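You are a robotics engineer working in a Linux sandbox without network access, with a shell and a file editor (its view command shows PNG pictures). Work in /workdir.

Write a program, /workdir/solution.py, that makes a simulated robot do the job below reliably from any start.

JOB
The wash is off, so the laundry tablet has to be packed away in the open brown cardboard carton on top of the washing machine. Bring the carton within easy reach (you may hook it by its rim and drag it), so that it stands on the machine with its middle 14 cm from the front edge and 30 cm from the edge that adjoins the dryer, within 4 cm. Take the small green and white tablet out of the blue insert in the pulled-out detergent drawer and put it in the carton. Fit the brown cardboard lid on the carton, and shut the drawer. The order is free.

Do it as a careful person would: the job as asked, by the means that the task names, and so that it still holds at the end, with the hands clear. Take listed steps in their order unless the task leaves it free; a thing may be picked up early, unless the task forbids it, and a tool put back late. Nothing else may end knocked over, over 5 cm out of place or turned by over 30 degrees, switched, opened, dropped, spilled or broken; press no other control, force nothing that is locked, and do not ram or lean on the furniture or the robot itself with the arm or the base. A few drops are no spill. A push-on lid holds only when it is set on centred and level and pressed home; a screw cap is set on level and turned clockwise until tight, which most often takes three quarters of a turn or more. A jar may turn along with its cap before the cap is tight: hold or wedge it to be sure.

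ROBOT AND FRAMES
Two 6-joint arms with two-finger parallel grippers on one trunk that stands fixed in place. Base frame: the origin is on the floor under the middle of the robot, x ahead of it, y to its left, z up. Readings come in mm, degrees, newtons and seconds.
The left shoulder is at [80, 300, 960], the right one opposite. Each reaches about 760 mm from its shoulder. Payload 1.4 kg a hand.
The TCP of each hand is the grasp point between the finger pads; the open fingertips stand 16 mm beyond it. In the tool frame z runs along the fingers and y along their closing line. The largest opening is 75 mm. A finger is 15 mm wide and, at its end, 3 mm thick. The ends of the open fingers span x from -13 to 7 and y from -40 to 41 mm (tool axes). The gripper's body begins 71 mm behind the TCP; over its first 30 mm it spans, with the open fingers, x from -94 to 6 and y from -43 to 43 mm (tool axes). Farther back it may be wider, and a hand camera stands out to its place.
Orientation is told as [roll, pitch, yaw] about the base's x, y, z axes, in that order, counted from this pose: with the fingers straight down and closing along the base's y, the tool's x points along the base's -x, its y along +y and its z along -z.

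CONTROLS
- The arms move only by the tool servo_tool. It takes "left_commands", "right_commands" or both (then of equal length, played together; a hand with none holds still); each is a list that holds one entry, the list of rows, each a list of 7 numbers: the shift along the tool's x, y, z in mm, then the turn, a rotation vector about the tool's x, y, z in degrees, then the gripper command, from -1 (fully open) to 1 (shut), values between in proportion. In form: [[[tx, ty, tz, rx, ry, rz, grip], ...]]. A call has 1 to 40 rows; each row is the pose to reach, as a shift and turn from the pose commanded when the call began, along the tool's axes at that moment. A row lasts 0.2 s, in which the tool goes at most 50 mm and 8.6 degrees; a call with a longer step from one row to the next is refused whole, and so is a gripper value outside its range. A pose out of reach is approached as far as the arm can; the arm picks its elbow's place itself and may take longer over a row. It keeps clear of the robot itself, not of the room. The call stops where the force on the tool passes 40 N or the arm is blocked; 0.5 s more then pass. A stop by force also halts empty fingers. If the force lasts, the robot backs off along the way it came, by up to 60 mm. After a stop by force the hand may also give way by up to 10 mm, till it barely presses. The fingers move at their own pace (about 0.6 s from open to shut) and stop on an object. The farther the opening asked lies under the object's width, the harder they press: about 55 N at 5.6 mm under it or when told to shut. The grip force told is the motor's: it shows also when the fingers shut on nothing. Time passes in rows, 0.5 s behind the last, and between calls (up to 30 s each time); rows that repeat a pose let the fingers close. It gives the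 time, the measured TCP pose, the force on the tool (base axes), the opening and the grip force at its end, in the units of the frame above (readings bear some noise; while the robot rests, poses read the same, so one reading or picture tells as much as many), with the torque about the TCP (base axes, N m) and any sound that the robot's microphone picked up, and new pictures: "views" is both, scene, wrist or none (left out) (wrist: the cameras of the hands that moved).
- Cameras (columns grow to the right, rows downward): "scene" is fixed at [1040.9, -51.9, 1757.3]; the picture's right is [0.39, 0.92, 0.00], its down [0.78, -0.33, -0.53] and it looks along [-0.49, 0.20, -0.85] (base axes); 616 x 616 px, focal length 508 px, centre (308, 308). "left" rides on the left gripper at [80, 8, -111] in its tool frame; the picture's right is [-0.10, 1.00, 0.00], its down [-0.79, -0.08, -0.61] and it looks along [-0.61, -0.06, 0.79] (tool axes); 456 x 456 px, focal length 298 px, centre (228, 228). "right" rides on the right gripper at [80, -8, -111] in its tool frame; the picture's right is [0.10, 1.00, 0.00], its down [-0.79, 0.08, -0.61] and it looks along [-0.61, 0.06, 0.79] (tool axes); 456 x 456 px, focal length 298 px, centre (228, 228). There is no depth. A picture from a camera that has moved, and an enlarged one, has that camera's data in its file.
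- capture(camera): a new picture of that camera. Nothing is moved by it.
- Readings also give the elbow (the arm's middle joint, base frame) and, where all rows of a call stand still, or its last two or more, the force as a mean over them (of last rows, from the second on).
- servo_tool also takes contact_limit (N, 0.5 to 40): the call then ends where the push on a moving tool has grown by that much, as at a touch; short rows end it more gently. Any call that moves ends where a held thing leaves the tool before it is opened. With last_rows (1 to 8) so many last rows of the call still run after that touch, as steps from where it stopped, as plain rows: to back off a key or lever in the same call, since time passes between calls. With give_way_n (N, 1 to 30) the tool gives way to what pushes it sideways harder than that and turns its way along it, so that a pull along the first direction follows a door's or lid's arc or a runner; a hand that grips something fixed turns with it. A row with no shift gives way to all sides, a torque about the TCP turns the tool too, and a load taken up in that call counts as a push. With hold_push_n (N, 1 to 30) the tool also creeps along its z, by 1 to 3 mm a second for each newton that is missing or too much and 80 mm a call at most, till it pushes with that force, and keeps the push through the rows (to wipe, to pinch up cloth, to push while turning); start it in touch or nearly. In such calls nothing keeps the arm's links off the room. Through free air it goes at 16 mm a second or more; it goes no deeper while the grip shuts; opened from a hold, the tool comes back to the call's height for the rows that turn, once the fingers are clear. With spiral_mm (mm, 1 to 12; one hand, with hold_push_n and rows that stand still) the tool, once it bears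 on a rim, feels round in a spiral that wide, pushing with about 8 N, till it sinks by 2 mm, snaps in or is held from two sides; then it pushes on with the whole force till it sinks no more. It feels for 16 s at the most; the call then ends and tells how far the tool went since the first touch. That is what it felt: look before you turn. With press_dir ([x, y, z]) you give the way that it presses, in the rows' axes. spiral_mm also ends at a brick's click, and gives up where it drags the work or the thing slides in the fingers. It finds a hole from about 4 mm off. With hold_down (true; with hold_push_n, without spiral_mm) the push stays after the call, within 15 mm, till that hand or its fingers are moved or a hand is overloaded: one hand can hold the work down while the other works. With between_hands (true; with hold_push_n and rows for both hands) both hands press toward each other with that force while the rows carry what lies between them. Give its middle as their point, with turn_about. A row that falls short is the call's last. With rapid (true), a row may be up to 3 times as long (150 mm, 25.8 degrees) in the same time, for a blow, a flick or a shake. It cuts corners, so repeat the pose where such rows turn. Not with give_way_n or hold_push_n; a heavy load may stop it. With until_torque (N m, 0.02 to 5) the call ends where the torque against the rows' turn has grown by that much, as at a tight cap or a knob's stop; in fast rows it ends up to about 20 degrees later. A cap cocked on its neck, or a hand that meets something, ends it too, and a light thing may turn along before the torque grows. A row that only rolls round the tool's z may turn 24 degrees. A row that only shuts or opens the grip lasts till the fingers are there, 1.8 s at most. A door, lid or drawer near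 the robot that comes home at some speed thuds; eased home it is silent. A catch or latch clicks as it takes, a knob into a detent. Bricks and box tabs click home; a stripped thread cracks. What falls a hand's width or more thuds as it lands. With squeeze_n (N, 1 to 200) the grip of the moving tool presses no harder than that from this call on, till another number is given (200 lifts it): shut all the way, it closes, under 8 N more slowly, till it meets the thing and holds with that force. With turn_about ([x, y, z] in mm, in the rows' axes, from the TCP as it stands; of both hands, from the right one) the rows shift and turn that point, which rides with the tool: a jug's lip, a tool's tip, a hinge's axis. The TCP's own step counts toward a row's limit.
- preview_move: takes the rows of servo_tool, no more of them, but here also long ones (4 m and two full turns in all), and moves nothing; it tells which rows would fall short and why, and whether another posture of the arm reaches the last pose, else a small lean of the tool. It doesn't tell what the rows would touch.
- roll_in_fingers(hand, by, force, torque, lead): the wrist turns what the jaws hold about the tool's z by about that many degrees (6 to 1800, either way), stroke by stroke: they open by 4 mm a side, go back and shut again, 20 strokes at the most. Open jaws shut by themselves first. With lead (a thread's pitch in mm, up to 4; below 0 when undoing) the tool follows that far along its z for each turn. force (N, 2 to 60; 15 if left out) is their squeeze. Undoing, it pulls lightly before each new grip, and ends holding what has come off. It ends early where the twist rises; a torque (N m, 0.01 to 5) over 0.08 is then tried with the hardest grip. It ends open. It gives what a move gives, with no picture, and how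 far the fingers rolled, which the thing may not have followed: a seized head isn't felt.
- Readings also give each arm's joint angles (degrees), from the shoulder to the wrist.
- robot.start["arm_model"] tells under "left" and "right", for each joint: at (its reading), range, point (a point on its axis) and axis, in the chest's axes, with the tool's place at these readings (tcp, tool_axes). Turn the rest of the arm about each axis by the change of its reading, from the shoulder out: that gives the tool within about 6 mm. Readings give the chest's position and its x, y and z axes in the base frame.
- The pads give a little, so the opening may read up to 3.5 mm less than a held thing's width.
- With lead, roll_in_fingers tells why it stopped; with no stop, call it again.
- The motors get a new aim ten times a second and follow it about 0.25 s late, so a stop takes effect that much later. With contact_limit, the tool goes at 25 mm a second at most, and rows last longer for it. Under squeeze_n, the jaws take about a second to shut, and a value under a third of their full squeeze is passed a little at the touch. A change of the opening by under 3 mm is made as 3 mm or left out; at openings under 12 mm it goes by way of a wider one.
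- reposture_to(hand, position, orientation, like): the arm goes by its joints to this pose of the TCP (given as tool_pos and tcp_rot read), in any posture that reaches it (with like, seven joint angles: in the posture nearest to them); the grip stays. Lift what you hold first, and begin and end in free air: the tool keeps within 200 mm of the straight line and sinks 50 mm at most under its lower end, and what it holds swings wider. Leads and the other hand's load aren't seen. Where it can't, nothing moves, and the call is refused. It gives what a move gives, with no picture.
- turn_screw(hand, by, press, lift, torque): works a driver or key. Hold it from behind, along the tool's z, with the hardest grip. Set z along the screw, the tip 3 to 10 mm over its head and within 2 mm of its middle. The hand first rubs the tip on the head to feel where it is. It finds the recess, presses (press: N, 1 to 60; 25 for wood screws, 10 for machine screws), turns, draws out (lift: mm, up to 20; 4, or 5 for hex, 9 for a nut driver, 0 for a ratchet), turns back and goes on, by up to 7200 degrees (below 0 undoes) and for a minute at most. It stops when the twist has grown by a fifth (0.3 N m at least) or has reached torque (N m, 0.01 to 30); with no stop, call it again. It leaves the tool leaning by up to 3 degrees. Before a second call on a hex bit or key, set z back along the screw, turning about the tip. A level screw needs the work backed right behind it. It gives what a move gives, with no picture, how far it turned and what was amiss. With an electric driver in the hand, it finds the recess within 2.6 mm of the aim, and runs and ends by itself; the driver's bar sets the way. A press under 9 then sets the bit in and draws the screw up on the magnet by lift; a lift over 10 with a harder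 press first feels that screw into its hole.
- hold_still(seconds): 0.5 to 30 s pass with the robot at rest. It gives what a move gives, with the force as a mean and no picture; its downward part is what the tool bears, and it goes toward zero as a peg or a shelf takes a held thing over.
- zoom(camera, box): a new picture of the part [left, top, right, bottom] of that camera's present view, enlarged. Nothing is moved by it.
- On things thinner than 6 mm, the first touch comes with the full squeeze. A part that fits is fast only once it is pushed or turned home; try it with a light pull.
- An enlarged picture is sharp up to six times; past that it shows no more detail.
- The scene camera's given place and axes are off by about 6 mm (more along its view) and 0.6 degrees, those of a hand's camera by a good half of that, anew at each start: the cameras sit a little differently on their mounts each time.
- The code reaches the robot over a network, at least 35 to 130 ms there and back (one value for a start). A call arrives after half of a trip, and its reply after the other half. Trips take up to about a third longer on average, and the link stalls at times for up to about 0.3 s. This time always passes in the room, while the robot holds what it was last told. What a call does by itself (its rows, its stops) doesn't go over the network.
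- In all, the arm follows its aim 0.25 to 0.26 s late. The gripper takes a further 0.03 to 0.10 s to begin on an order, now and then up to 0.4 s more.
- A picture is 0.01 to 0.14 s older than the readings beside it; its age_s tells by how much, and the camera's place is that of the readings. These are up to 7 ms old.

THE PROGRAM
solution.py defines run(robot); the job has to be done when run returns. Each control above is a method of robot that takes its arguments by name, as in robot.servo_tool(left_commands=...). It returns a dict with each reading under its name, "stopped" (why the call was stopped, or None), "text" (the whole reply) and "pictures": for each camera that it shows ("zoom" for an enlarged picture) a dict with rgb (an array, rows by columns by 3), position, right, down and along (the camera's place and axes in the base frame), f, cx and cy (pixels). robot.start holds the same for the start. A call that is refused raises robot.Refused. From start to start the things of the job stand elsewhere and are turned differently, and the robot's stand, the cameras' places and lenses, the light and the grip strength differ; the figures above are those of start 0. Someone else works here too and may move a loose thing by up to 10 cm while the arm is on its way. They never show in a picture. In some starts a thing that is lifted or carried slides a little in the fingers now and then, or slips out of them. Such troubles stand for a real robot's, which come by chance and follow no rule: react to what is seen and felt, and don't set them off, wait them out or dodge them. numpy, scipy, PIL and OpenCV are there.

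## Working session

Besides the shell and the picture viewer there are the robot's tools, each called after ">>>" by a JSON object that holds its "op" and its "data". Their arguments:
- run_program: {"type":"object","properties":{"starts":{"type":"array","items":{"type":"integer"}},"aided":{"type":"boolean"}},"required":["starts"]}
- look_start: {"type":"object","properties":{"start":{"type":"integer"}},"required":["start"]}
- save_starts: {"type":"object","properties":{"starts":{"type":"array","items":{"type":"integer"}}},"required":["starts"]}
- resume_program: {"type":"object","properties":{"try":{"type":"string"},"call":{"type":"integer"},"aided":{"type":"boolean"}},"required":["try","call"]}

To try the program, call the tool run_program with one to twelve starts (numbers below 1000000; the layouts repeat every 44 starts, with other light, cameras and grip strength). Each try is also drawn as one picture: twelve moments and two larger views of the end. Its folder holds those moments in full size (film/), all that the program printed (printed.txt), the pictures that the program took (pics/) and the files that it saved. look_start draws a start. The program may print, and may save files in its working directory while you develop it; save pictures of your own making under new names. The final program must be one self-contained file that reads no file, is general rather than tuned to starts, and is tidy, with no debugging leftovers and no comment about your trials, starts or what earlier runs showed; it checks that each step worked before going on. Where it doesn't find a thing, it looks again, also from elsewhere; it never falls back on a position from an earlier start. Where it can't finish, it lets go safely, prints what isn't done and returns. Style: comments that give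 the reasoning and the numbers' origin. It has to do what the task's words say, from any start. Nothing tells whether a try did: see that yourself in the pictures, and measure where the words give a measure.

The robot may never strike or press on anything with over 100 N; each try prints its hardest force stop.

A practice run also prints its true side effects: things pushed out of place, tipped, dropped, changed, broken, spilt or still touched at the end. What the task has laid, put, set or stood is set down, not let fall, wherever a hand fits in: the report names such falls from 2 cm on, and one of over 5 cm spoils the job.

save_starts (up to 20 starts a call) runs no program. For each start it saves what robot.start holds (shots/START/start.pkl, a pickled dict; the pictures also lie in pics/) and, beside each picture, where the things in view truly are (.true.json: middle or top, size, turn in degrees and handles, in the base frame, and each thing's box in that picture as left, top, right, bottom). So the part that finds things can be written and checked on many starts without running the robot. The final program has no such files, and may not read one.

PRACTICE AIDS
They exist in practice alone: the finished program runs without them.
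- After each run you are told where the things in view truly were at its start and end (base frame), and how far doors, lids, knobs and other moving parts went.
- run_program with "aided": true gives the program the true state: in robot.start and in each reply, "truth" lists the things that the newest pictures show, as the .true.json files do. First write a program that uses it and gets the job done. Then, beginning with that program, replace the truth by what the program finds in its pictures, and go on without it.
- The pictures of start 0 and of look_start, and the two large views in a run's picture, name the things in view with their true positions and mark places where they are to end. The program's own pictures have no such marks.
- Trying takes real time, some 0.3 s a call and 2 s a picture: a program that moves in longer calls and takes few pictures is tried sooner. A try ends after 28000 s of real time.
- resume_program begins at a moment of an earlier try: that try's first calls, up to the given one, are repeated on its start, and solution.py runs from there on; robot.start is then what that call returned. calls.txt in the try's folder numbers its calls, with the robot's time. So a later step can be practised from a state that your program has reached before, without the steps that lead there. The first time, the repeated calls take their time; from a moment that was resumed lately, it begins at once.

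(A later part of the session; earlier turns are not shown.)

```bash
cd /workdir; cat src/70_job.py
```

```text
# ---------------------------------------------------------------- the job

CARD_SQUEEZE, LID_SQUEEZE, TABLET_SQUEEZE = 15.0, 22.0, 20.0    # N; gentle, yet well over the weights
# How far a fingertip is commanded into the lid; the soft arm presses with about 0.7 N for each mm.
SLIDE_DEPTH, HOME_DEPTH = 12.0, 16.0
DRAWER_PUSH = 34.0                          # N; a catch takes 25 at the most, the joints' friction 8
MOST_STEPS, MOST_SETBACKS, MOST_SHOVES = 30, 8, 6          # the job needs about 8 steps when all goes well


def within_reach(plan, what):
    if not np.isfinite(plan.cost):
        raise Setback(f"neither hand can reach {what}")
    return plan


class Job:
    """Looks, picks the step that is due, does it, and looks again, till nothing is left."""

    def __init__(self, robot):
        self.link = Link(robot)
        self.arms = {hand: Arm(self.link, hand) for hand in HANDS}
        self.scene = Scene(self.link, self.arms)
        self.planner = Planner(self.scene, self.arms)
        self.rests, self.stance = {}, 0
        self.ready = self.pressed = False
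        self.slide_depth, self.shoves, self.last_side = SLIDE_DEPTH, 0, np.zeros(3)
        self.errand = None                  # while something is carried: how to put it back

    # -- deciding

    def next_step(self):
        """The step that is due, with its arguments; None when the job is done."""
        scene = self.scene
        if not scene.packed:
            return (self.seek_tablet,) if scene.tablet is None else self.packing_step()
        if scene.drawer_out:
            return self.shut_drawer, within_reach(self.planner.push_drawer(), "the drawer")
        return self.closing_step() if scene.covered else self.covering_step()

    def as_far_as_can(self, action, way, plan_for):
        """A step for the whole way, else for its first part; the rest follows with a new grip."""
        for end in () if way is None else (len(way), 8, 6, 4):
            plan = plan_for(way[:end])
            if np.isfinite(plan.cost):
                return action, plan, way[:end]
        return None

    def carton_step(self, way):
        return self.as_far_as_can(self.drag_carton, way, self.planner.drag)

    def lid_step(self, way):
        return self.as_far_as_can(self.slide_lid, way, self.planner.slide)

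    def packing_step(self):
        scene, planner = self.scene, self.planner
        picks = [planner.pick_tablet(arm, scene.tablet) for arm in self.arms.values()]
        picks.sort(key=lambda pick: pick[0].cost)
        picks = [pick for pick in picks if pick[0].cost < picks[0][0].cost + 25]
        # A lid far out is fetched first, since the carton at its goal may bar the way to it.
        if min(norm(scene.lid[:2, 3] - arm_base(hand)[:2]) for hand in HANDS) > 620:
            step = self.lid_step(planner.clearing_way())
            if step:
                return step
        if not picks:
            raise Setback("neither hand can reach the tablet")
        puts = [planner.put_tablet(plan.arm, scene.carton, width + 16).cost for plan, width, _ in picks]
        direct = (self.pack_tablet, *picks[np.argmin(puts)]) if min(puts) < np.inf else None
        # Where the hand would be cramped in the carton, that is first brought nearer.
        step = direct if min(puts) < ROOMY else None
        step = (step or self.carton_step(planner.packing_way([(plan.arm, width + 16) for plan, width, _ in picks]))
                or direct or self.relay_step(*picks[0]) or self.lid_step(planner.clearing_way()))
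        if not step:
            raise Setback("no way is found to bring tablet and carton together")
        return step

    def relay_step(self, plan, width, play):
        """Where one hand reaches the tablet and only the other the carton, it is passed by way of the top."""
        scene, planner = self.scene, self.planner
        other = next(arm for arm in self.arms.values() if arm is not plan.arm)
        relay = planner.relay_tablet(plan, width + 16, other)
        if relay is None or norm(relay[-1, :3, 3] - scene.tablet[:3, 3]) < 40:
            return None
        if planner.put_tablet(other, scene.carton, TABLET[0] + 16).cost < np.inf:
            return self.pack_tablet, plan, width, play, relay
        return self.carton_step(planner.packing_way([(other, TABLET[0] + 16)], relay))

    def covering_step(self):
        scene = self.scene

        def carton_way(to, lid):
            return scene.way(scene.carton, to, CARTON, (lid, LID))

        def lid_way(to, carton):
            return scene.way(scene.lid, to, LID, (carton, CARTON))

        for pick, grasp, lid, carton in itertools.islice(self.planner.lid_plans(), 150):
            # Where both have to move, one goes first, past the other, which must then have a way too.
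            step = None
            if lid is None and carton is None:
                step = self.put_lid_on, pick, grasp
            elif lid is not None and (carton is None or carton_way(carton, lid) is not None):
                step = self.lid_step(lid_way(lid, scene.carton))
            if not step and carton is not None and (lid is None or lid_way(lid, carton) is not None):
                step = self.carton_step(carton_way(carton, scene.lid))
            if step and self.planner.lay_lid(pick.arm, grasp, scene.carton if carton is None else carton) is not None:
                return step
        raise Setback("no way is found to put the lid on")

    def closing_step(self):
        scene, planner = self.scene, self.planner
        if not scene.seated:
            return self.seating_step()
        if not self.pressed:
            return self.press_lid, within_reach(planner.slide((scene.carton @ SEAT)[None]), "the lid")
        off = scene.off_goal(scene.carton)
        # Once it has been moved shut, the carton is left alone wherever it is surely good enough.
        if off < (GOOD_ENOUGH if self.shoves else NEAR_GOAL):
            return None
        self.shoves += 1
        seat = scene.carton @ SEAT
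        goal = planner.on_machine(*GOAL[:, None], seat[2, 3], yaw_of(seat))[0]
        step = self.lid_step(scene.way(seat, goal, LID, None)) if self.shoves <= MOST_SHOVES else None
        if step is None and off > GOOD_ENOUGH:
            raise Setback("no way is found to bring the shut carton to its place")
        return step

    def seating_step(self):
        scene = self.scene
        offset = (inverse(scene.carton) @ scene.lid)[:3, 3]
        # Lying level on the rim, the lid has to go in from where it overhangs.
        sides = scene.low_sides() or [np.sign(offset[i]) * np.eye(3)[i] for i in (0, 1)]
        options = [(self.planner.nudge(scene.carton, scene.lid, side, max(side @ offset, 0) + 10), side) for side in sides]
        # Two low sides take turns, since one may jam the other.
        plan, side = min(options, key=lambda option: option[0].cost + 100 * (option[1] @ self.last_side > 0))
        self.last_side = side
        step = (self.nudge_lid, plan, side) if plan.cost < np.inf else self.lid_step(self.planner.seating_way(sides))
        if not step:
            raise Setback("neither hand can reach the lid's low side")
        return step

    # -- between the steps

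    def stand_back(self):
        """Folds the empty arms away, out of the camera's sight; another stance gives it another view."""
        if self.errand:
            self.end_errand(done=False)
        for arm in self.arms.values():
            if arm.hand not in self.rests:
                self.rests[arm.hand] = self.planner.rest(arm)
            rest = self.rests[arm.hand][3 * self.stance % len(self.rests[arm.hand])]
            if norm(step_between(arm.aim, rest)) > 1:
                arm.travel(rest, self.scene.blocks(arm))

    def get_bearings(self):
        """The hands start low over the things; they rise by the shoulder alone before they swing."""
        scene = self.scene
        for arm in self.arms.values():
            joints = arm_joints(arm.hand, arm.aim)
            joints[1] = max(joints[1] - 14, -40)
            arm.glide(arm_frames(arm.hand, joints)[3], pace=25)
        if scene.locate():
            scene.sight_things(scene.overview)
            self.stand_back()
            self.ready = scene.locate()
        if not self.ready:
            raise Unseen("the machine with its open drawer isn't to be seen")

    def approach(self, plan, gap, thing):
        """Brings the hand before a thing; gives the plan's poses as it has to aim them to meet that."""
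        arm, scene = plan.arm, self.scene
        arm.grip(gap)
        arm.travel(plan.poses[0], scene.blocks(arm))
        if not scene.stands_still(thing):
            raise Setback(f"the {thing} has been moved")
        arm.settle(plan.poses[0])
        return moved(scene.hand_error(arm, scene.hand_view(arm), thing, plan.poses[1, :3, 3])) @ plan.poses

    @contextmanager
    def visit(self, plan, gap, thing, leave):
        """Approaches a thing and, whatever happens there, takes the hand away empty."""
        arm, poses = plan.arm, self.approach(plan, gap, thing)
        try:
            yield poses
        finally:
            if arm.gap != gap:
                arm.grip(gap)
            arm.glide(leave(arm.aim), pace=15)

    def take(self, arm, poses, width, squeeze, blocks):
        """Takes a thing by the poses (before, on, lifted), and notes how to put it back."""
        before, on, lifted = poses
        gap = arm.gap
        arm.reach(before)
        before = arm.aim
        try:
            arm.reach(on)
            on, lifted = arm.aim, arm.offset(lifted)
            arm.grip(0, squeeze_n=squeeze)
            if abs(arm.opening - width) > 7:
                raise arm.failure("the fingers missed")
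            arm.glide(lifted)
        except Setback:
            arm.grip(gap)
            arm.glide(before)
            raise
        arm.trail = [arm.aim]
        self.errand = arm, gap, (before, on, lifted), blocks

    def end_errand(self, done=True):
        """After a setback the hand goes back the way it came, and what it holds goes back to its place."""
        arm, gap, (before, on, lifted), blocks = self.errand
        if not done:
            trail, arm.trail = arm.trail, []
            arm.glide(arm.aim, *trail[::-1], pace=20)
        if arm.holding:
            arm.travel(lifted, blocks(), pace=25)
            arm.glide(on)
            arm.grip(gap)
            arm.glide(before)
        self.errand, arm.load = None, arm.load[:0]

    # -- the steps

    def seek_tablet(self):
        """Where the scene camera can't see the tablet, a hand's camera looks from above."""
        scene = self.scene
        hidden = scene.overview.on_level(scene.overview.pixels(scene.carton[:3, 3] + [0, 0, 70]), TOP)
        insert = scene.insert[:3, 3] - [0, 0, INSERT[2] / 2]
        places = [insert, scene.carton[:3, 3] - [0, 0, 30], hidden, insert + 45 * scene.machine[:3, 1]]
        for place in places:
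            plan = self.planner.peek(place)
            if np.isfinite(plan.cost):
                plan.arm.grip(WIDEST)
                plan.arm.travel(plan.poses[0], scene.blocks(plan.arm))
                scene.note_tablet(scene.sight_tablet(scene.hand_view(plan.arm)))
                if scene.tablet is not None:
                    return
        raise Unseen("the tablet isn't to be seen")

    def drag_carton(self, plan, way):
        arm, scene = plan.arm, self.scene
        with self.visit(plan, WALL_GAP, "carton", lambda tool: backed(tool, 55, 14)) as (before, on, *_):
            arm.reach(before, on)
            arm.grip(0, squeeze_n=CARD_SQUEEZE)
            held = way @ inverse(way[0]) @ arm.pose
            scene.carton = way[-1]
            arm.glide(*(arm.offset(pose) for pose in held), pace=14)
            arm.settle(held[-1], within=4)
            # The closing fingers have shifted the carton by the arm's error, so the camera sees it home.
            for _ in range(2):
                now = scene.measure(way[-1], CARTON, SLID_SPREAD, [(scene.lid, LID)])
                if now is None or not 5 < displacement(now, way[-1]) < 60:
                    break
                arm.reach(way[-1] @ inverse(levelled(now, CARTON)) @ arm.pose)

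    @contextmanager
    def pressing(self, plan, depth):
        """A fingertip bears on the lid, commanded so far into it; yields the commands for its way."""
        arm = plan.arm
        with self.visit(plan, 0, "lid", lambda tool: shift(z=depth + 34) @ tool) as (_, *touch, _):
            arm.reach(shift(z=14) @ touch[0])
            commands = [shift(z=-depth) @ arm.offset(pose) for pose in touch]
            arm.glide(commands[0], pace=7)
            lead = arm.aim[:3, 3] - arm.pose[:3, 3]
            yield commands
            # The arm is still bent by the friction and would fling the lid on as the finger lifts.
            arm.glide(moved((arm.pose[:3, 3] + lead - arm.aim[:3, 3]) * [1, 1, 0]) @ arm.aim, pace=12)

    def slide_lid(self, plan, way):
        """Slides the lid, and the carton if it is on that.  It lags, so the camera sees it home."""
        arm, scene = plan.arm, self.scene
        with self.pressing(plan, self.slide_depth) as commands:
            for _ in range(4):
                start, was = arm.pose[:3, 3], scene.lid[:3, 3]
                arm.glide(*commands, pace=12)
                step = (arm.pose[:3, 3] - start) * [1, 1, 0]
                if not scene.follow_lid(step) or norm(scene.lid[:3, 3] - was) < 0.6 * norm(step) - 5:
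                    self.slide_depth = min(self.slide_depth + 6, 30)
                    raise arm.failure("the finger has slipped on the lid")
                miss = (way[-1, :3, 3] - scene.lid[:3, 3]) * [1, 1, 0]
                if not 5 < norm(miss) < 70:
                    break
                commands = [moved(miss) @ arm.aim]

    def nudge_lid(self, plan, side):
        """Pushes a low skirt in, by strokes, till the one opposite drops or the carton goes along instead."""
        arm, scene = plan.arm, self.scene
        start, level = scene.carton, not scene.low_sides()
        inward = -start[:3, :3] @ side
        with self.visit(plan, NUDGE_GAP, "lid", lambda tool: moved(-35 * inward) @ tool) as (clear, close, _):
            arm.reach(clear)
            arm.glide(arm.offset(close), pace=8)
            for _ in range(5):
                # The skirt rises as it goes in; fingers that kept their height would jam it.
                stroke = max((scene.carton[:3, 3] - scene.lid[:3, 3]) @ inward, 0) + 8
                arm.glide(moved(stroke * (inward + [0, 0, 0.2])) @ arm.aim, pace=8)
                if not scene.measure_covered([scene.carton]) or scene.seated or displacement(scene.carton, start) > 12:
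                    break
                print("stroke", round(stroke), (inverse(scene.carton) @ scene.lid)[:3, 3].round(), round(tilt_of(scene.lid), 1))
                if not level and not any(low @ side > 0 for low in scene.low_sides()):
                    break

    def press_lid(self, plan):
        with self.pressing(plan, HOME_DEPTH):
            self.pressed = True

    def pack_tablet(self, plan, width, play, relay=None):
        """Takes the tablet to the carton, or by the poses of a relay to where the other hand can get it."""
        arm, scene = plan.arm, self.scene
        above, near, on = self.approach_tablet(plan, width + play)
        self.take(arm, (near, on, above), width, TABLET_SQUEEZE, lambda: scene.blocks(arm))
        arm.load = np.array([[0, 0, TIP - 7, 20.0]])
        if relay is None:
            entry, *down = self.hold_tablet_over_carton(arm, width + 16)
        else:
            entry, *down = relay
            arm.travel(entry, scene.blocks(arm), pace=28)
        arm.reach(entry)
        arm.glide(*(arm.offset(pose) for pose in down), pace=8)
        arm.settle(down[-1], within=4, at_worst=22)         # the tablet may meet the floor early
        scene.packed = relay is None and arm.holding
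        arm.grip(width + 14)
        arm.glide(*(arm.offset(pose) for pose in [*down[-2::-1], entry]), pace=12)
        self.end_errand()

    def approach_tablet(self, plan, gap):
        """Like approach.  The insert tells the hand's error, height included, and then the tablet its place."""
        arm, scene = plan.arm, self.scene
        expected, scene.tablet = scene.tablet[:3, 3], None
        arm.grip(gap)
        arm.travel(plan.poses[0], scene.blocks(arm))
        arm.settle(plan.poses[0])
        view = scene.hand_view(arm)
        # Without the insert the height is in doubt, so the fingertips go down till they touch.
        fix = scene.hand_error(arm, view, "insert", expected) if scene.in_drawer(expected) else np.array([0, 0, -5.0])
        seen, whole = scene.sight_tablet(view, 4), scene.sight_tablet(view, TABLET[1] - 4)
        if seen is None or norm(seen[:3, 3] - expected) > 28:
            raise arm.failure("the tablet isn't where it was")
        print("tablet off", (seen[:3, 3] - expected).round(1), whole is not None)
        return moved(fix + (0 if whole is None else whole[:3, 3] - expected)) @ plan.poses

    def hold_tablet_over_carton(self, arm, gap):
        """Carries the tablet to where the carton now is; gives the poses from there to its floor."""
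        scene = self.scene
        for _ in range(3):
            plan = self.planner.put_tablet(arm, scene.carton, gap)
            if not np.isfinite(plan.cost):
                break
            arm.travel(plan.poses[0], scene.blocks(arm), pace=28)
            if scene.stands_still("carton"):
                arm.settle(plan.poses[0])
                return moved(scene.hand_error(arm, scene.hand_view(arm), "carton", plan.poses[2, :3, 3])) @ plan.poses
            scene.find_carton()
        raise Setback("the carton has been moved too far to put the tablet in")

    def shut_drawer(self, plan):
        """Pushes the drawer in, and on till its catch is heard or the push is firm."""
        arm, scene = plan.arm, self.scene
        inward = scene.machine[:3, 1]
        with self.visit(plan, 0, "drawer", lambda tool: moved(-45 * inward) @ arm.offset(arm.pose)) as (before, *_, home):
            arm.reach(before)
            at_home = arm.offset(home)
            # Fingers that point along the runners are stiff, so the robot's own force stop may come first.
            with suppress(Stopped):
                reply = arm.glide(moved(-22 * inward) @ at_home, pace=9)
                for _ in range(22):
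                    short = (home[:3, 3] - arm.pose[:3, 3]) @ inward
                    if norm(arm.force) > DRAWER_PUSH or ("heard" in reply and short < 20):
                        break
                    # The soft arm swerves under the push, so half of that is taken out at each step.
                    swerve = step_between(arm.pose, home)
                    swerve[:3] -= (swerve[:3] @ inward) * inward
                    step = 3 if norm(arm.force) > 24 else 6
                    reply = arm.glide(moved(step * inward) @ nudged(arm.aim, swerve / 2), pace=4)
            short = (home[:3, 3] - arm.pose[:3, 3]) @ inward
            print("drawer", short.round(1), arm.force.round(1))
            arm.glide(moved(-max(short + 10, 0) * inward) @ at_home)
            # The readings may be 15 mm off, and after a stop the hand gives way by 10.
            scene.drawer_out = 0 if short < 28 else short

    def put_lid_on(self, pick, grasp):
        arm, scene = pick.arm, self.scene
        grasps, outs, _ = self.planner.lid_grasps
        self.pressed = False
        poses = self.approach(pick, LID_GAP, "lid")
        self.take(arm, poses, LID[2], LID_SQUEEZE, lambda: scene.blocks(arm, lid=False))
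        lid = scene.measure_held(pick.poses[1] @ inverse(poses[1]) @ arm.pose, inverse(grasps[grasp]),
                                 others=[(scene.carton, CARTON)])
        lids, held = self.hold_lid_over_carton(arm, grasp, inverse(arm.pose) @ lid)
        _, down, drawn, level = lids @ inverse(held)
        arm.reach(shift(z=24) @ down)
        arm.glide(*(arm.offset(pose) for pose in (down, drawn, level)), pace=5)
        arm.grip(WIDEST)
        arm.trail = []
        arm.glide(moved(50 * lids[-1, :3, :3] @ outs[grasp]) @ arm.aim, pace=8)
        scene.lid = lids[-1]
        self.end_errand()

    def hold_lid_over_carton(self, arm, grasp, held):
        """Carries the lid to where the carton now is; gives its poses from there on, and that in the hand."""
        scene = self.scene
        x, y = combinations(np.linspace(-82, 82, 8), np.linspace(-52, 52, 6))
        for _ in range(3):
            lids = self.planner.lay_lid(arm, grasp, scene.carton)
            if lids is None:
                break
            # The load is taken thicker than it is, since the arm sags on its way.
            arm.load = np.insert(placed(held, np.stack([x, y, 0 * x], -1)), 3, 27, 1)
            arm.travel(shift(z=15) @ lids[0] @ inverse(held), scene.blocks(arm, lid=False), pace=25)
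            arm.reach(lids[0] @ inverse(held))
            # The arm's error changes with its posture, so the lid is measured again where it counts.
            lid = scene.measure_held(arm.pose, held, behind=[(scene.carton, CARTON)])
            print("held change", step_between(arm.pose @ held, lid).round(1))
            held = inverse(arm.pose) @ lid
            now = scene.measure(scene.carton, CARTON, FLAT_SPREAD, [(lid, LID)])
            if now is not None and displacement(now, scene.carton) < 7:
                return lids, held
            scene.find_carton(lid)
            # An open carton is easily fetched back, a shut one isn't; but the lid needs its place to wait in.
            if (scene.off_stage(scene.carton) > 25 and scene.beyond_goal(scene.carton) > -20
                    and footprint_gap(scene.carton, CARTON, scene.lid, LID) > 12):
                break
        raise Setback("the carton has been moved too far to put the lid on")

    # -- all of it

    def advance(self):
        """Looks and does one step; tells whether there was one left."""
        scene = self.scene
        if not self.ready:
            self.get_bearings()
        self.stand_back()
        scene.survey()
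        scene.check_drawer()
        if not scene.covered:
            scene.find_tablet()
        step = self.next_step()
        if step is not None:
            action, *arguments = step
            action(*arguments)
        return step is not None

    def work(self):
        setbacks = 0
        for _ in range(MOST_STEPS):
            try:
                if setbacks == MOST_SETBACKS or not self.advance():
                    break
            except Setback as setback:
                print("Setback:", setback)
                setbacks += 1
                self.stance += isinstance(setback, Unseen)
        if self.ready:
            with suppress(Setback):
                self.stand_back()
        self.report()

    def report(self):
        scene = self.scene
        placed_well = scene.carton is not None and scene.off_goal(scene.carton) < GOAL_TOLERANCE
        parts = (("the tablet isn't in the carton", scene.packed), ("the drawer isn't shut", not scene.drawer_out),
                 ("the lid isn't home", self.pressed and scene.seated), ("the carton isn't in its place", placed_well))
        missing = [words for words, done in parts if not done]
        print("Not done: " + "; ".join(missing) if missing else "Done.")


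def run(robot):
    Job(robot).work()
```

```bash
cd /workdir; cat src/50_scene.py
```

```text
# ---------------------------------------------------------------- what stands where

FLAT_SPREAD = (8, 8, 1.5, 0.3, 0.3, 4)      # how far off a thing on the machine's top may be
SLID_SPREAD = (12, 12, 1.5, 0.3, 0.3, 7)    # one that has just been slid
FREE_SPREAD = (9, 9, 9, 4, 4, 4)            # one on the carton
HELD_SPREAD = (8, 8, 8, 6, 6, 4)            # one in the hand, about its grasp
ARM_SPREAD = (8, 8, 8, 2.5, 2.5, 2.5)       # and the hand itself, from where it is read
SURE = 0.75                                 # share of the edges in sight that a true fit has


def levelled(pose, size):
    return standing(*pose[:2, 3], TOP + size[2] / 2, yaw_of(pose))


def displacement(a, b):
    """How far a box's corner has gone at the most between two poses."""
    return norm(placed(a, corners(LID)) - placed(b, corners(LID))).max()


class Scene:
    """Finds the things and keeps their poses in the base frame."""

    def __init__(self, link, arms):
        self.link, self.arms = link, arms
        self.camera_error, self.white, self.overview = np.zeros(6), None, None
        self.machine = self.carton = self.lid = self.soap = self.insert = self.tablet = None
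        self.drawer_out, self.packed = DRAWER_TRAVEL, False

    # -- pictures

    def view(self, picture):
        view = View(picture, self.camera_error, self.white)
        for arm in self.arms.values():
            view.hide_balls(*arm.balls())
        return view

    def wide_view(self):
        self.picture = self.link.call("capture", camera="scene")["pictures"]["scene"]
        self.overview = self.view(self.picture)
        return self.overview

    def close_view(self, point, radius):
        """An enlarged picture of what lies within a radius of a point."""
        whole = self.overview
        size = whole.cover.shape[0]
        side = int(np.clip(2 * radius * whole.focal / whole.depth(point), size / 6, size))
        left, top = (int(np.clip(c - side / 2, 0, size - side)) for c in whole.pixels(point))
        reply = self.link.call("zoom", camera="scene", box=[left, top, left + side, top + side])
        return self.view(reply["pictures"]["zoom"])

    def hand_view(self, arm):
        view = View(self.link.call("capture", camera=arm.hand)["pictures"][arm.hand])
        balls = hand_balls(arm.opening)
        view.hide_balls(placed(arm.pose, balls[:, :3]), balls[:, 3] - 3)
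        return view

    def hidden(self, centres, radii, points):
        """The share of the points that balls (..., n, 3) hide from the scene camera."""
        rays = points - self.overview.eye
        lengths = norm(rays)
        centres = centres - self.overview.eye
        along = centres @ np.swapaxes(rays / lengths[..., None], -1, -2)
        covers = (norm(centres)[..., None] ** 2 - along ** 2 < (radii[:, None] + 6) ** 2)
        return (covers & (along < lengths[..., None, :])).any(-2).mean(-1)

    # -- finding

    def find_box(self, view, size, beside=(), hiding=()):
        """A box that stands on the machine beside others, and maybe behind some; or None."""
        others = [*beside, *hiding]
        for strict in (1.0, 0.6, 0.35):
            fits = [fit_box(view, pose, size, FLAT_SPREAD, others)
                    for pose in search_box(view, self.machine, size, others, strict)]
            fits = [fit for fit in fits if all(footprint_gap(fit[0], size, *box) > -12 for box in beside)]
            pose, support, _ = max(fits, key=lambda fit: fit[1] * fit[2] ** 0.3, default=(None, 0, 0))
            if support >= SURE:
                return pose
        return None

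    def locate(self):
        """Finds the machine and trues the camera; tells whether that worked."""
        self.camera_error = np.zeros(6)
        view = self.wide_view()
        machine = find_machine(view)
        if machine is None:
            return False
        self.machine = machine
        x, y = combinations(np.linspace(LEFT + 20, RIGHT - 20, 30), np.linspace(FRONT + 40, BACK - 20, 30))
        spots = view.pixels(placed(machine, np.stack([x, y, 0 * x + TOP], -1)))
        colours = np.stack([sample(np.float32(self.picture["rgb"][..., i]), spots) for i in range(3)], -1)
        self.white = np.median(colours[sample(view.bright, spots) > 0.8], 0)
        view, boxes = self.view(self.picture), []
        for size in (CARTON, LID):
            pose = self.find_box(view, size, boxes)
            if pose is not None:
                spot = view.on_level(view.pixels(pose[:3, 3]), TOP + size[2] / 2)
                boxes.append((standing(*spot, yaw_of(pose)), size))
        self.camera_error, self.machine = calibrate(view, machine, boxes)
        self.overview = self.view(self.picture)
        self.insert = self.machine @ shift(z=INSERT_RIM - INSERT[2] / 2)
        return True

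    def sight_things(self, view):
        """Finds carton, lid and soap anywhere on the machine; what isn't found is None."""
        self.carton = self.find_box(view, CARTON)
        self.lid = self.find_box(view, LID, [] if self.carton is None else [(self.carton, CARTON)])
        self.soap = None
        for patch in blobs(cv2.GaussianBlur(view.lime, (0, 0), 1.5) > 0.09):
            spots = view.on_level(patch, TOP + 0.7 * SOAP[2])
            (x, y), (length, width), yaw = cv2.minAreaRect(np.float32(spots[:, :2]))
            if 1200 < length * width < 12000 and self.inset(np.array([x, y, TOP])) > -100:
                self.soap = standing(x, y, TOP + SOAP[2] / 2, yaw), np.array([length, width, SOAP[2]])
                break

    def survey(self):
        """Finds the things in the whole picture and measures them in enlarged ones."""
        known = self.carton, self.lid
        self.sight_things(self.wide_view())
        if self.measure_apart():
            return
        self.carton, self.lid = known
        guesses = search_box(self.overview, self.machine, CARTON, strict=0.6)[:2]
        if not self.measure_covered(guesses + [pose for pose in known[:1] if pose is not None]):
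            raise Unseen("the carton and the lid aren't both to be seen")

    def measure_apart(self):
        """Measures carton and lid where each stands on the machine; tells whether they do."""
        if self.carton is None or self.lid is None:
            return False
        carton = self.measure(self.carton, CARTON, FLAT_SPREAD, [(self.lid, LID)])
        lid = self.measure(self.lid, LID, FLAT_SPREAD, [(self.carton, CARTON)])
        if lid is None:                     # it may have tipped over an edge
            lid = self.measure(self.lid, LID, FREE_SPREAD, [(self.carton, CARTON)])
        if carton is None or lid is None:
            return False
        self.carton, self.lid = levelled(carton, CARTON), levelled(lid, LID)
        return True

    def measure_covered(self, guesses):
        """Measures a lid on the carton, seated or askew, and the carton by what shows below it."""
        if not guesses:
            return False
        view = self.close_view(guesses[0][:3, 3] + [0, 0, 20], 195)
        lid = self.fit_on_top(view, guesses)
        if lid is None:
            return False
        carton, support, _ = max((fit_box(view, guess, CARTON, FLAT_SPREAD, [(lid, LID)])
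                                  for guess in [*guesses, levelled(lid, CARTON)]), key=lambda fit: fit[1])
        if support >= SURE - 0.15:
            self.carton, self.lid = levelled(carton, CARTON), lid
        return support >= SURE - 0.15

    def fit_on_top(self, view, cartons):
        """The lid's pose, tried from all the ways it may lie on a carton that stands about there."""
        ways = np.stack(combinations((0, -1, 1), (0, -1, 1), (0,)), -1)
        starts = [*askew(SKIRT * ways, 17 * ways), *askew(SKIRT * ways[1:], 40 * ways[1:]), shift(z=SKIRT) @ SEAT]
        fits = [fit_box(view, carton @ start, LID, FREE_SPREAD, behind=[(carton, CARTON)])
                for carton in cartons for start in starts]
        x, y = combinations(*(np.linspace(-0.42, 0.42, 12) * side for side in LID[:2]))
        for lid, support, _ in sorted(fits, key=lambda fit: -fit[1]):
            # An open carton has nearly the outline of a shut one, but a dark inside.
            spots = placed(lid, np.stack([x, y, 0 * x + LID[2] / 2], -1))
            face = sample(view.bright, view.pixels(spots[view.shows(spots)]))
            if support >= SURE and len(face) and np.percentile(face, 10) > 0.7 * np.percentile(face, 90):
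                return lid
        return None

    @property
    def covered(self):
        return self.lid is not None and self.lid[2, 3] > RIM - 2 * LID[2]

    def low_sides(self):
        """The carton's sides toward which the lid slopes; a skirt on the rim makes 7 degrees or more."""
        normal = (inverse(self.carton) @ self.lid)[:3, 2]
        return [np.sign(normal[i]) * np.eye(3)[i] for i in (0, 1) if abs(normal[i]) > np.sin(np.radians(3.3))]

    @property
    def seated(self):
        return self.covered and not self.low_sides() and self.lid[2, 3] < (self.carton @ SEAT)[2, 3] + SKIRT / 2

    def measure(self, guess, size, spread, others=(), behind=()):
        """A box's pose from an enlarged picture: None if it isn't there, the guess if it is hidden."""
        pose, support, share = fit_box(self.close_view(guess[:3, 3], 165), guess, size, spread, others, behind)
        if share < 0.15:
            return guess
        return pose if support >= SURE - 0.05 else None

    def measure_held(self, tool, held, **around):
        """The lid in a hand that holds it about so; its skirt's foot and top edge are easily mixed up."""
        guess = tool @ held
        pose, support = fit_box_loosely(self.close_view(guess[:3, 3], 165), guess, LID, HELD_SPREAD,
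                                        inverse(held)[:3, 3], np.outer((0, -12, 12), (0, 0, 1)), **around)
        if support < SURE - 0.05:
            raise Setback("the lid isn't to be seen in the hand")
        return pose

    def shape(self, thing):
        """A thing as a box to be fitted: its pose, its size, its outline's look, and what may lie behind."""
        return {"carton": (self.carton, CARTON, TAN_EDGE, [(self.lid, LID)]),
                "lid": (self.lid, LID, TAN_EDGE, [(self.carton, CARTON)]),
                "insert": (self.insert, INSERT, BLUE_EDGE, []),
                "drawer": (*self.drawer_blocks(self.drawer_out)[0], BRIGHT_EDGE, [])}[thing]

    def hand_error(self, arm, view, thing, point):
        """How far beside a point on a thing the hand has to aim to meet it; also trues the view.

        The hand's camera shares the error of the arm's readings, up to 20 mm at the fingertips, so
        it sees the thing where the readings have to go.  An unsure fit gives no correction.
        """
        pose, size, look, behind = self.shape(thing)
        pivot = placed(inverse(pose) @ arm.pose, [[0, 0, -HAND_LENGTH / 2]])[0]
        steps = 11 * np.array([(0, 0), (1, 0), (-1, 0), (0, 1), (0, -1)]) @ view.camera[:3, :2].T
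        seen, support = fit_box_loosely(view, pose, size, ARM_SPREAD, pivot, steps, look=look, behind=behind)
        error = seen @ inverse(pose) if support >= SURE - 0.08 else np.eye(4)
        print("fix", thing, round(support, 2), (placed(seen @ inverse(pose), [point])[0] - point).round())
        view.camera = inverse(error) @ view.camera
        return placed(error, [point])[0] - point

    def stands_still(self, thing):
        """Someone else works here, so carton and lid are looked at again just before they are touched."""
        if thing not in ("carton", "lid"):
            return True
        pose, size, _, near = self.shape(thing)
        now = self.measure(pose, size, FLAT_SPREAD, *(((), near) if self.covered else (near, ())))
        return now is not None and displacement(now, pose) < 12

    def find_carton(self, lid=None):
        """Finds the carton anew while a hand is at work, maybe with the lid in it."""
        lid = [(self.lid if lid is None else lid, LID)]
        found = self.find_box(self.wide_view(), CARTON, hiding=lid)
        found = None if found is None else self.measure(found, CARTON, FLAT_SPREAD, lid)
        if found is None:
            raise Unseen("the carton isn't to be seen any more")
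        self.carton = levelled(found, CARTON)

    def follow_lid(self, step):
        """Measures the lid after a finger has slid by that step on it; tells whether it was found."""
        if self.covered:
            return self.measure_covered([moved(share * step) @ self.carton for share in (0.7, 1, 0.3)])
        self.lid = moved(0.95 * step) @ self.lid
        now = self.measure(self.lid, LID, SLID_SPREAD, [(self.carton, CARTON)])
        if now is not None:
            self.lid = levelled(now, LID)
        return now is not None

    def sight_tablet(self, view, least=10):
        """The tablet's pose by its green top, if least mm of its width show, on whatever it lies on."""
        green = cv2.GaussianBlur(view.green / (view.bright + 0.15), (0, 0), 1.5)
        surfaces = ((TOP + LID[2], self.on_lid), (TOP, self.on_top), (INSERT_FLOOR, self.in_drawer))
        for patch in blobs(green > 0.17):
            for floor, holds in surfaces:
                spots = view.on_level(patch, floor + TABLET[2] - 2)
                (x, y), sides, yaw = cv2.minAreaRect(np.float32(spots[:, :2]))
                if holds(np.array([x, y, floor])) and least < min(sides) and 25 < max(sides) < 70:
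                    return standing(x, y, floor + TABLET[2] / 2, yaw + 90 * (sides[1] > sides[0]))
        return None

    def find_tablet(self):
        """Looks all over the machine, then closely; a tablet out of sight stays where it was seen."""
        seen = self.sight_tablet(self.overview)
        if seen is not None or not self.packed:
            view = self.close_view((self.insert if seen is None else seen)[:3, 3], 100)
            closer = self.sight_tablet(view)
            seen = seen if closer is None else closer
            insert, support, _ = fit_box(view, self.insert, INSERT, FLAT_SPREAD, look=BLUE_EDGE)
            if support >= SURE - 0.15:      # its round corners bear nothing out
                self.insert = standing(*insert[:2, 3], self.insert[2, 3], yaw_of(insert))
        self.note_tablet(seen)

    def check_drawer(self):
        """A drawer whose blue insert still shows isn't shut."""
        y = np.arange(-INSERT_HALF, FRONT, 5.0)
        spots = placed(self.machine, np.stack([0 * y, y, 0 * y + INSERT_RIM], -1))
        blue = sample(cv2.GaussianBlur(self.overview.blue, (0, 0), 1.5), self.overview.pixels(spots)) > 0.09
        if blue.sum() > 2:
            self.drawer_out = max(self.drawer_out, DRAWER_TRAVEL - INSERT_HALF - y[blue].min())

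    def note_tablet(self, seen):
        if seen is not None:
            self.tablet = seen
            self.packed = (np.abs((inverse(self.carton) @ seen)[:3, 3]) < CARTON / 2).all()

    # -- places

    def local(self, points):
        return placed(inverse(self.machine), np.reshape(points, (-1, 3))).reshape(np.shape(points))

    def inset(self, points):
        """How far points lie within the machine's flat top, seen from above."""
        x, y = np.moveaxis(self.local(points)[..., :2], -1, 0)
        return np.min([x - LEFT, RIGHT - x, y - SHOULDER, BACK - y], 0)

    def on_top(self, point):
        return self.inset(point) > 0

    def on_lid(self, point):
        return self.lid is not None and distance_to([(self.lid, LID)], point[None])[0] < 3

    def in_drawer(self, point):
        x, y, _ = self.local(point)
        return abs(x) < PANEL_HALF and PANEL_FACE < y < FRONT

    def footing(self, poses, size, load=(0.0, 0.0)):
        """How far an upright box may be out of place before a load on it tips it off the top.

        The load must lie within the part of the outline that the top bears.  That part shrinks at
        a stroke when a side slips over an edge, so it is tried on smaller tops too.
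        """
        run = np.linspace(-0.5, 0.5, 25)
        ring = np.array([p for t in run for p in ((t, -0.5, 0), (t, 0.5, 0), (-0.5, t, 0), (0.5, t, 0))]) * size
        ways = np.radians(np.arange(0, 360, 7.5))
        reach = np.float32((ring[:, :2] - load) @ np.array([np.cos(ways), np.sin(ways)]))
        inset = self.inset(placed(poses, ring))[..., None]
        return np.min([less + np.maximum(np.where(inset > less, reach, -100).max(-2).min(-1), 0)
                       for less in (0, 8, 16, 24)], 0)

    def way(self, start, end, size, other):
        """Poses that take a box over the top past another and the small things, straight or in a bow."""
        loose = self.tablet is not None and not self.packed and self.tablet[2, 3] < TOP + TABLET[2]
        tablet = (self.tablet, TABLET) if loose and self.on_top(self.tablet[:3, 3]) else None
        run = np.linspace(0, 1, 11)
        step = end[:3, 3] - start[:3, 3]
        aside = np.cross([0, 0, 1], step) / max(norm(step), 1)
        yaws = yaw_of(start) + run * wrapped(yaw_of(end) - yaw_of(start))
        for bow in (0, 35, -35, 70, -70, 120, -120):
            spots = start[:3, 3] + np.outer(run, step) + np.outer(4 * bow * run * (1 - run), aside)
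            poses = standing(*spots.T, yaws)
            margins = [WALL - 10 - self.local(placed(poses, corners(size)))[..., 1].max(-1)]
            margins += [footprint_gap(poses, size, *box) - spare
                        for box, spare in ((other, 10), (self.soap, 18), (tablet, 35)) if box is not None]
            if all((margin >= min(0, margin[0] - 2)).all() for margin in margins):
                footing = self.footing(poses, size)
                if footing.min() >= min(30, footing[0] - 2, footing[-1] - 2):
                    return poses
        return None

    def off_goal(self, poses):
        return norm(self.local(poses[..., :3, 3])[..., :2] - GOAL)

    @property
    def stage(self):
        """Where the open carton is to stand.  Fitting the lid pushes it on by about 14 mm, and a
        shut carton is far easier pushed than pulled, so this is short of the goal."""
        goal = placed(self.machine, [[*GOAL, TOP]])[0]
        toward = min((arm_base(hand) - goal for hand in HANDS), key=norm) * [1, 1, 0]
        return goal + 14 * toward / norm(toward)

    def off_stage(self, poses):
        return norm(poses[..., :2, 3] - self.stage[:2])

    def beyond_goal(self, poses):
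        """How far a thing would have to be pulled toward the robot."""
        goal = placed(self.machine, [[*GOAL, TOP]])[0]
        return (poses[..., :3, 3] - goal) @ (goal - self.stage) / norm(goal - self.stage)

    def drawer_blocks(self, out):
        """The drawer's panel first, then its handle, tray and insert."""
        frame = self.machine @ shift(y=DRAWER_TRAVEL - out)
        parts = [block((-PANEL_HALF, PANEL_FACE, 740), (PANEL_HALF, PANEL_FACE + 13, PANEL_TOP), frame),
                 block((-43, PANEL_FACE - 32, 768), (43, PANEL_FACE, 782), frame)]
        if out > 10:
            parts += [block((-80, PANEL_FACE, 720), (80, FRONT, INSERT_FLOOR - 2), frame),
                      *hollow(frame @ inverse(self.machine) @ self.insert, INSERT, 3)[:4]]
        return parts

    def blocks(self, arm, carton=True, lid=True, drawer=True):
        """All that an arm has to keep clear of."""
        other = next(a for a in self.arms.values() if a is not arm)
        centres, radii = other.balls()
        base = arm_base(arm.hand)
        found = [block((LEFT, FRONT, 0), (RIGHT, BACK, TOP), self.machine),
                 block((RIGHT, FRONT - 25, 0), (RIGHT + 620, BACK, TOP), self.machine),     # dryer
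                 block((100, FRONT - 30, 0), (RIGHT, FRONT, 803), self.machine),            # dial, keys, door
                 block((-2000, WALL, 0), (2000, WALL + 500, 2500), self.machine),
                 block(*BEAM), block((-75, -30, 850), (-15, 30, 2000)),
                 block(base - [35, 35, 100], base + [35, 35, 20]),
                 block((centres - radii[:, None]).min(0), (centres + radii[:, None]).max(0))]
        if self.soap is not None:
            found.append(self.soap)
        if drawer:
            found += self.drawer_blocks(self.drawer_out)
        if carton and self.carton is not None:
            found += hollow(self.carton, CARTON, CARD)
        if lid and self.lid is not None:
            found.append((self.lid, LID))
        return found
```

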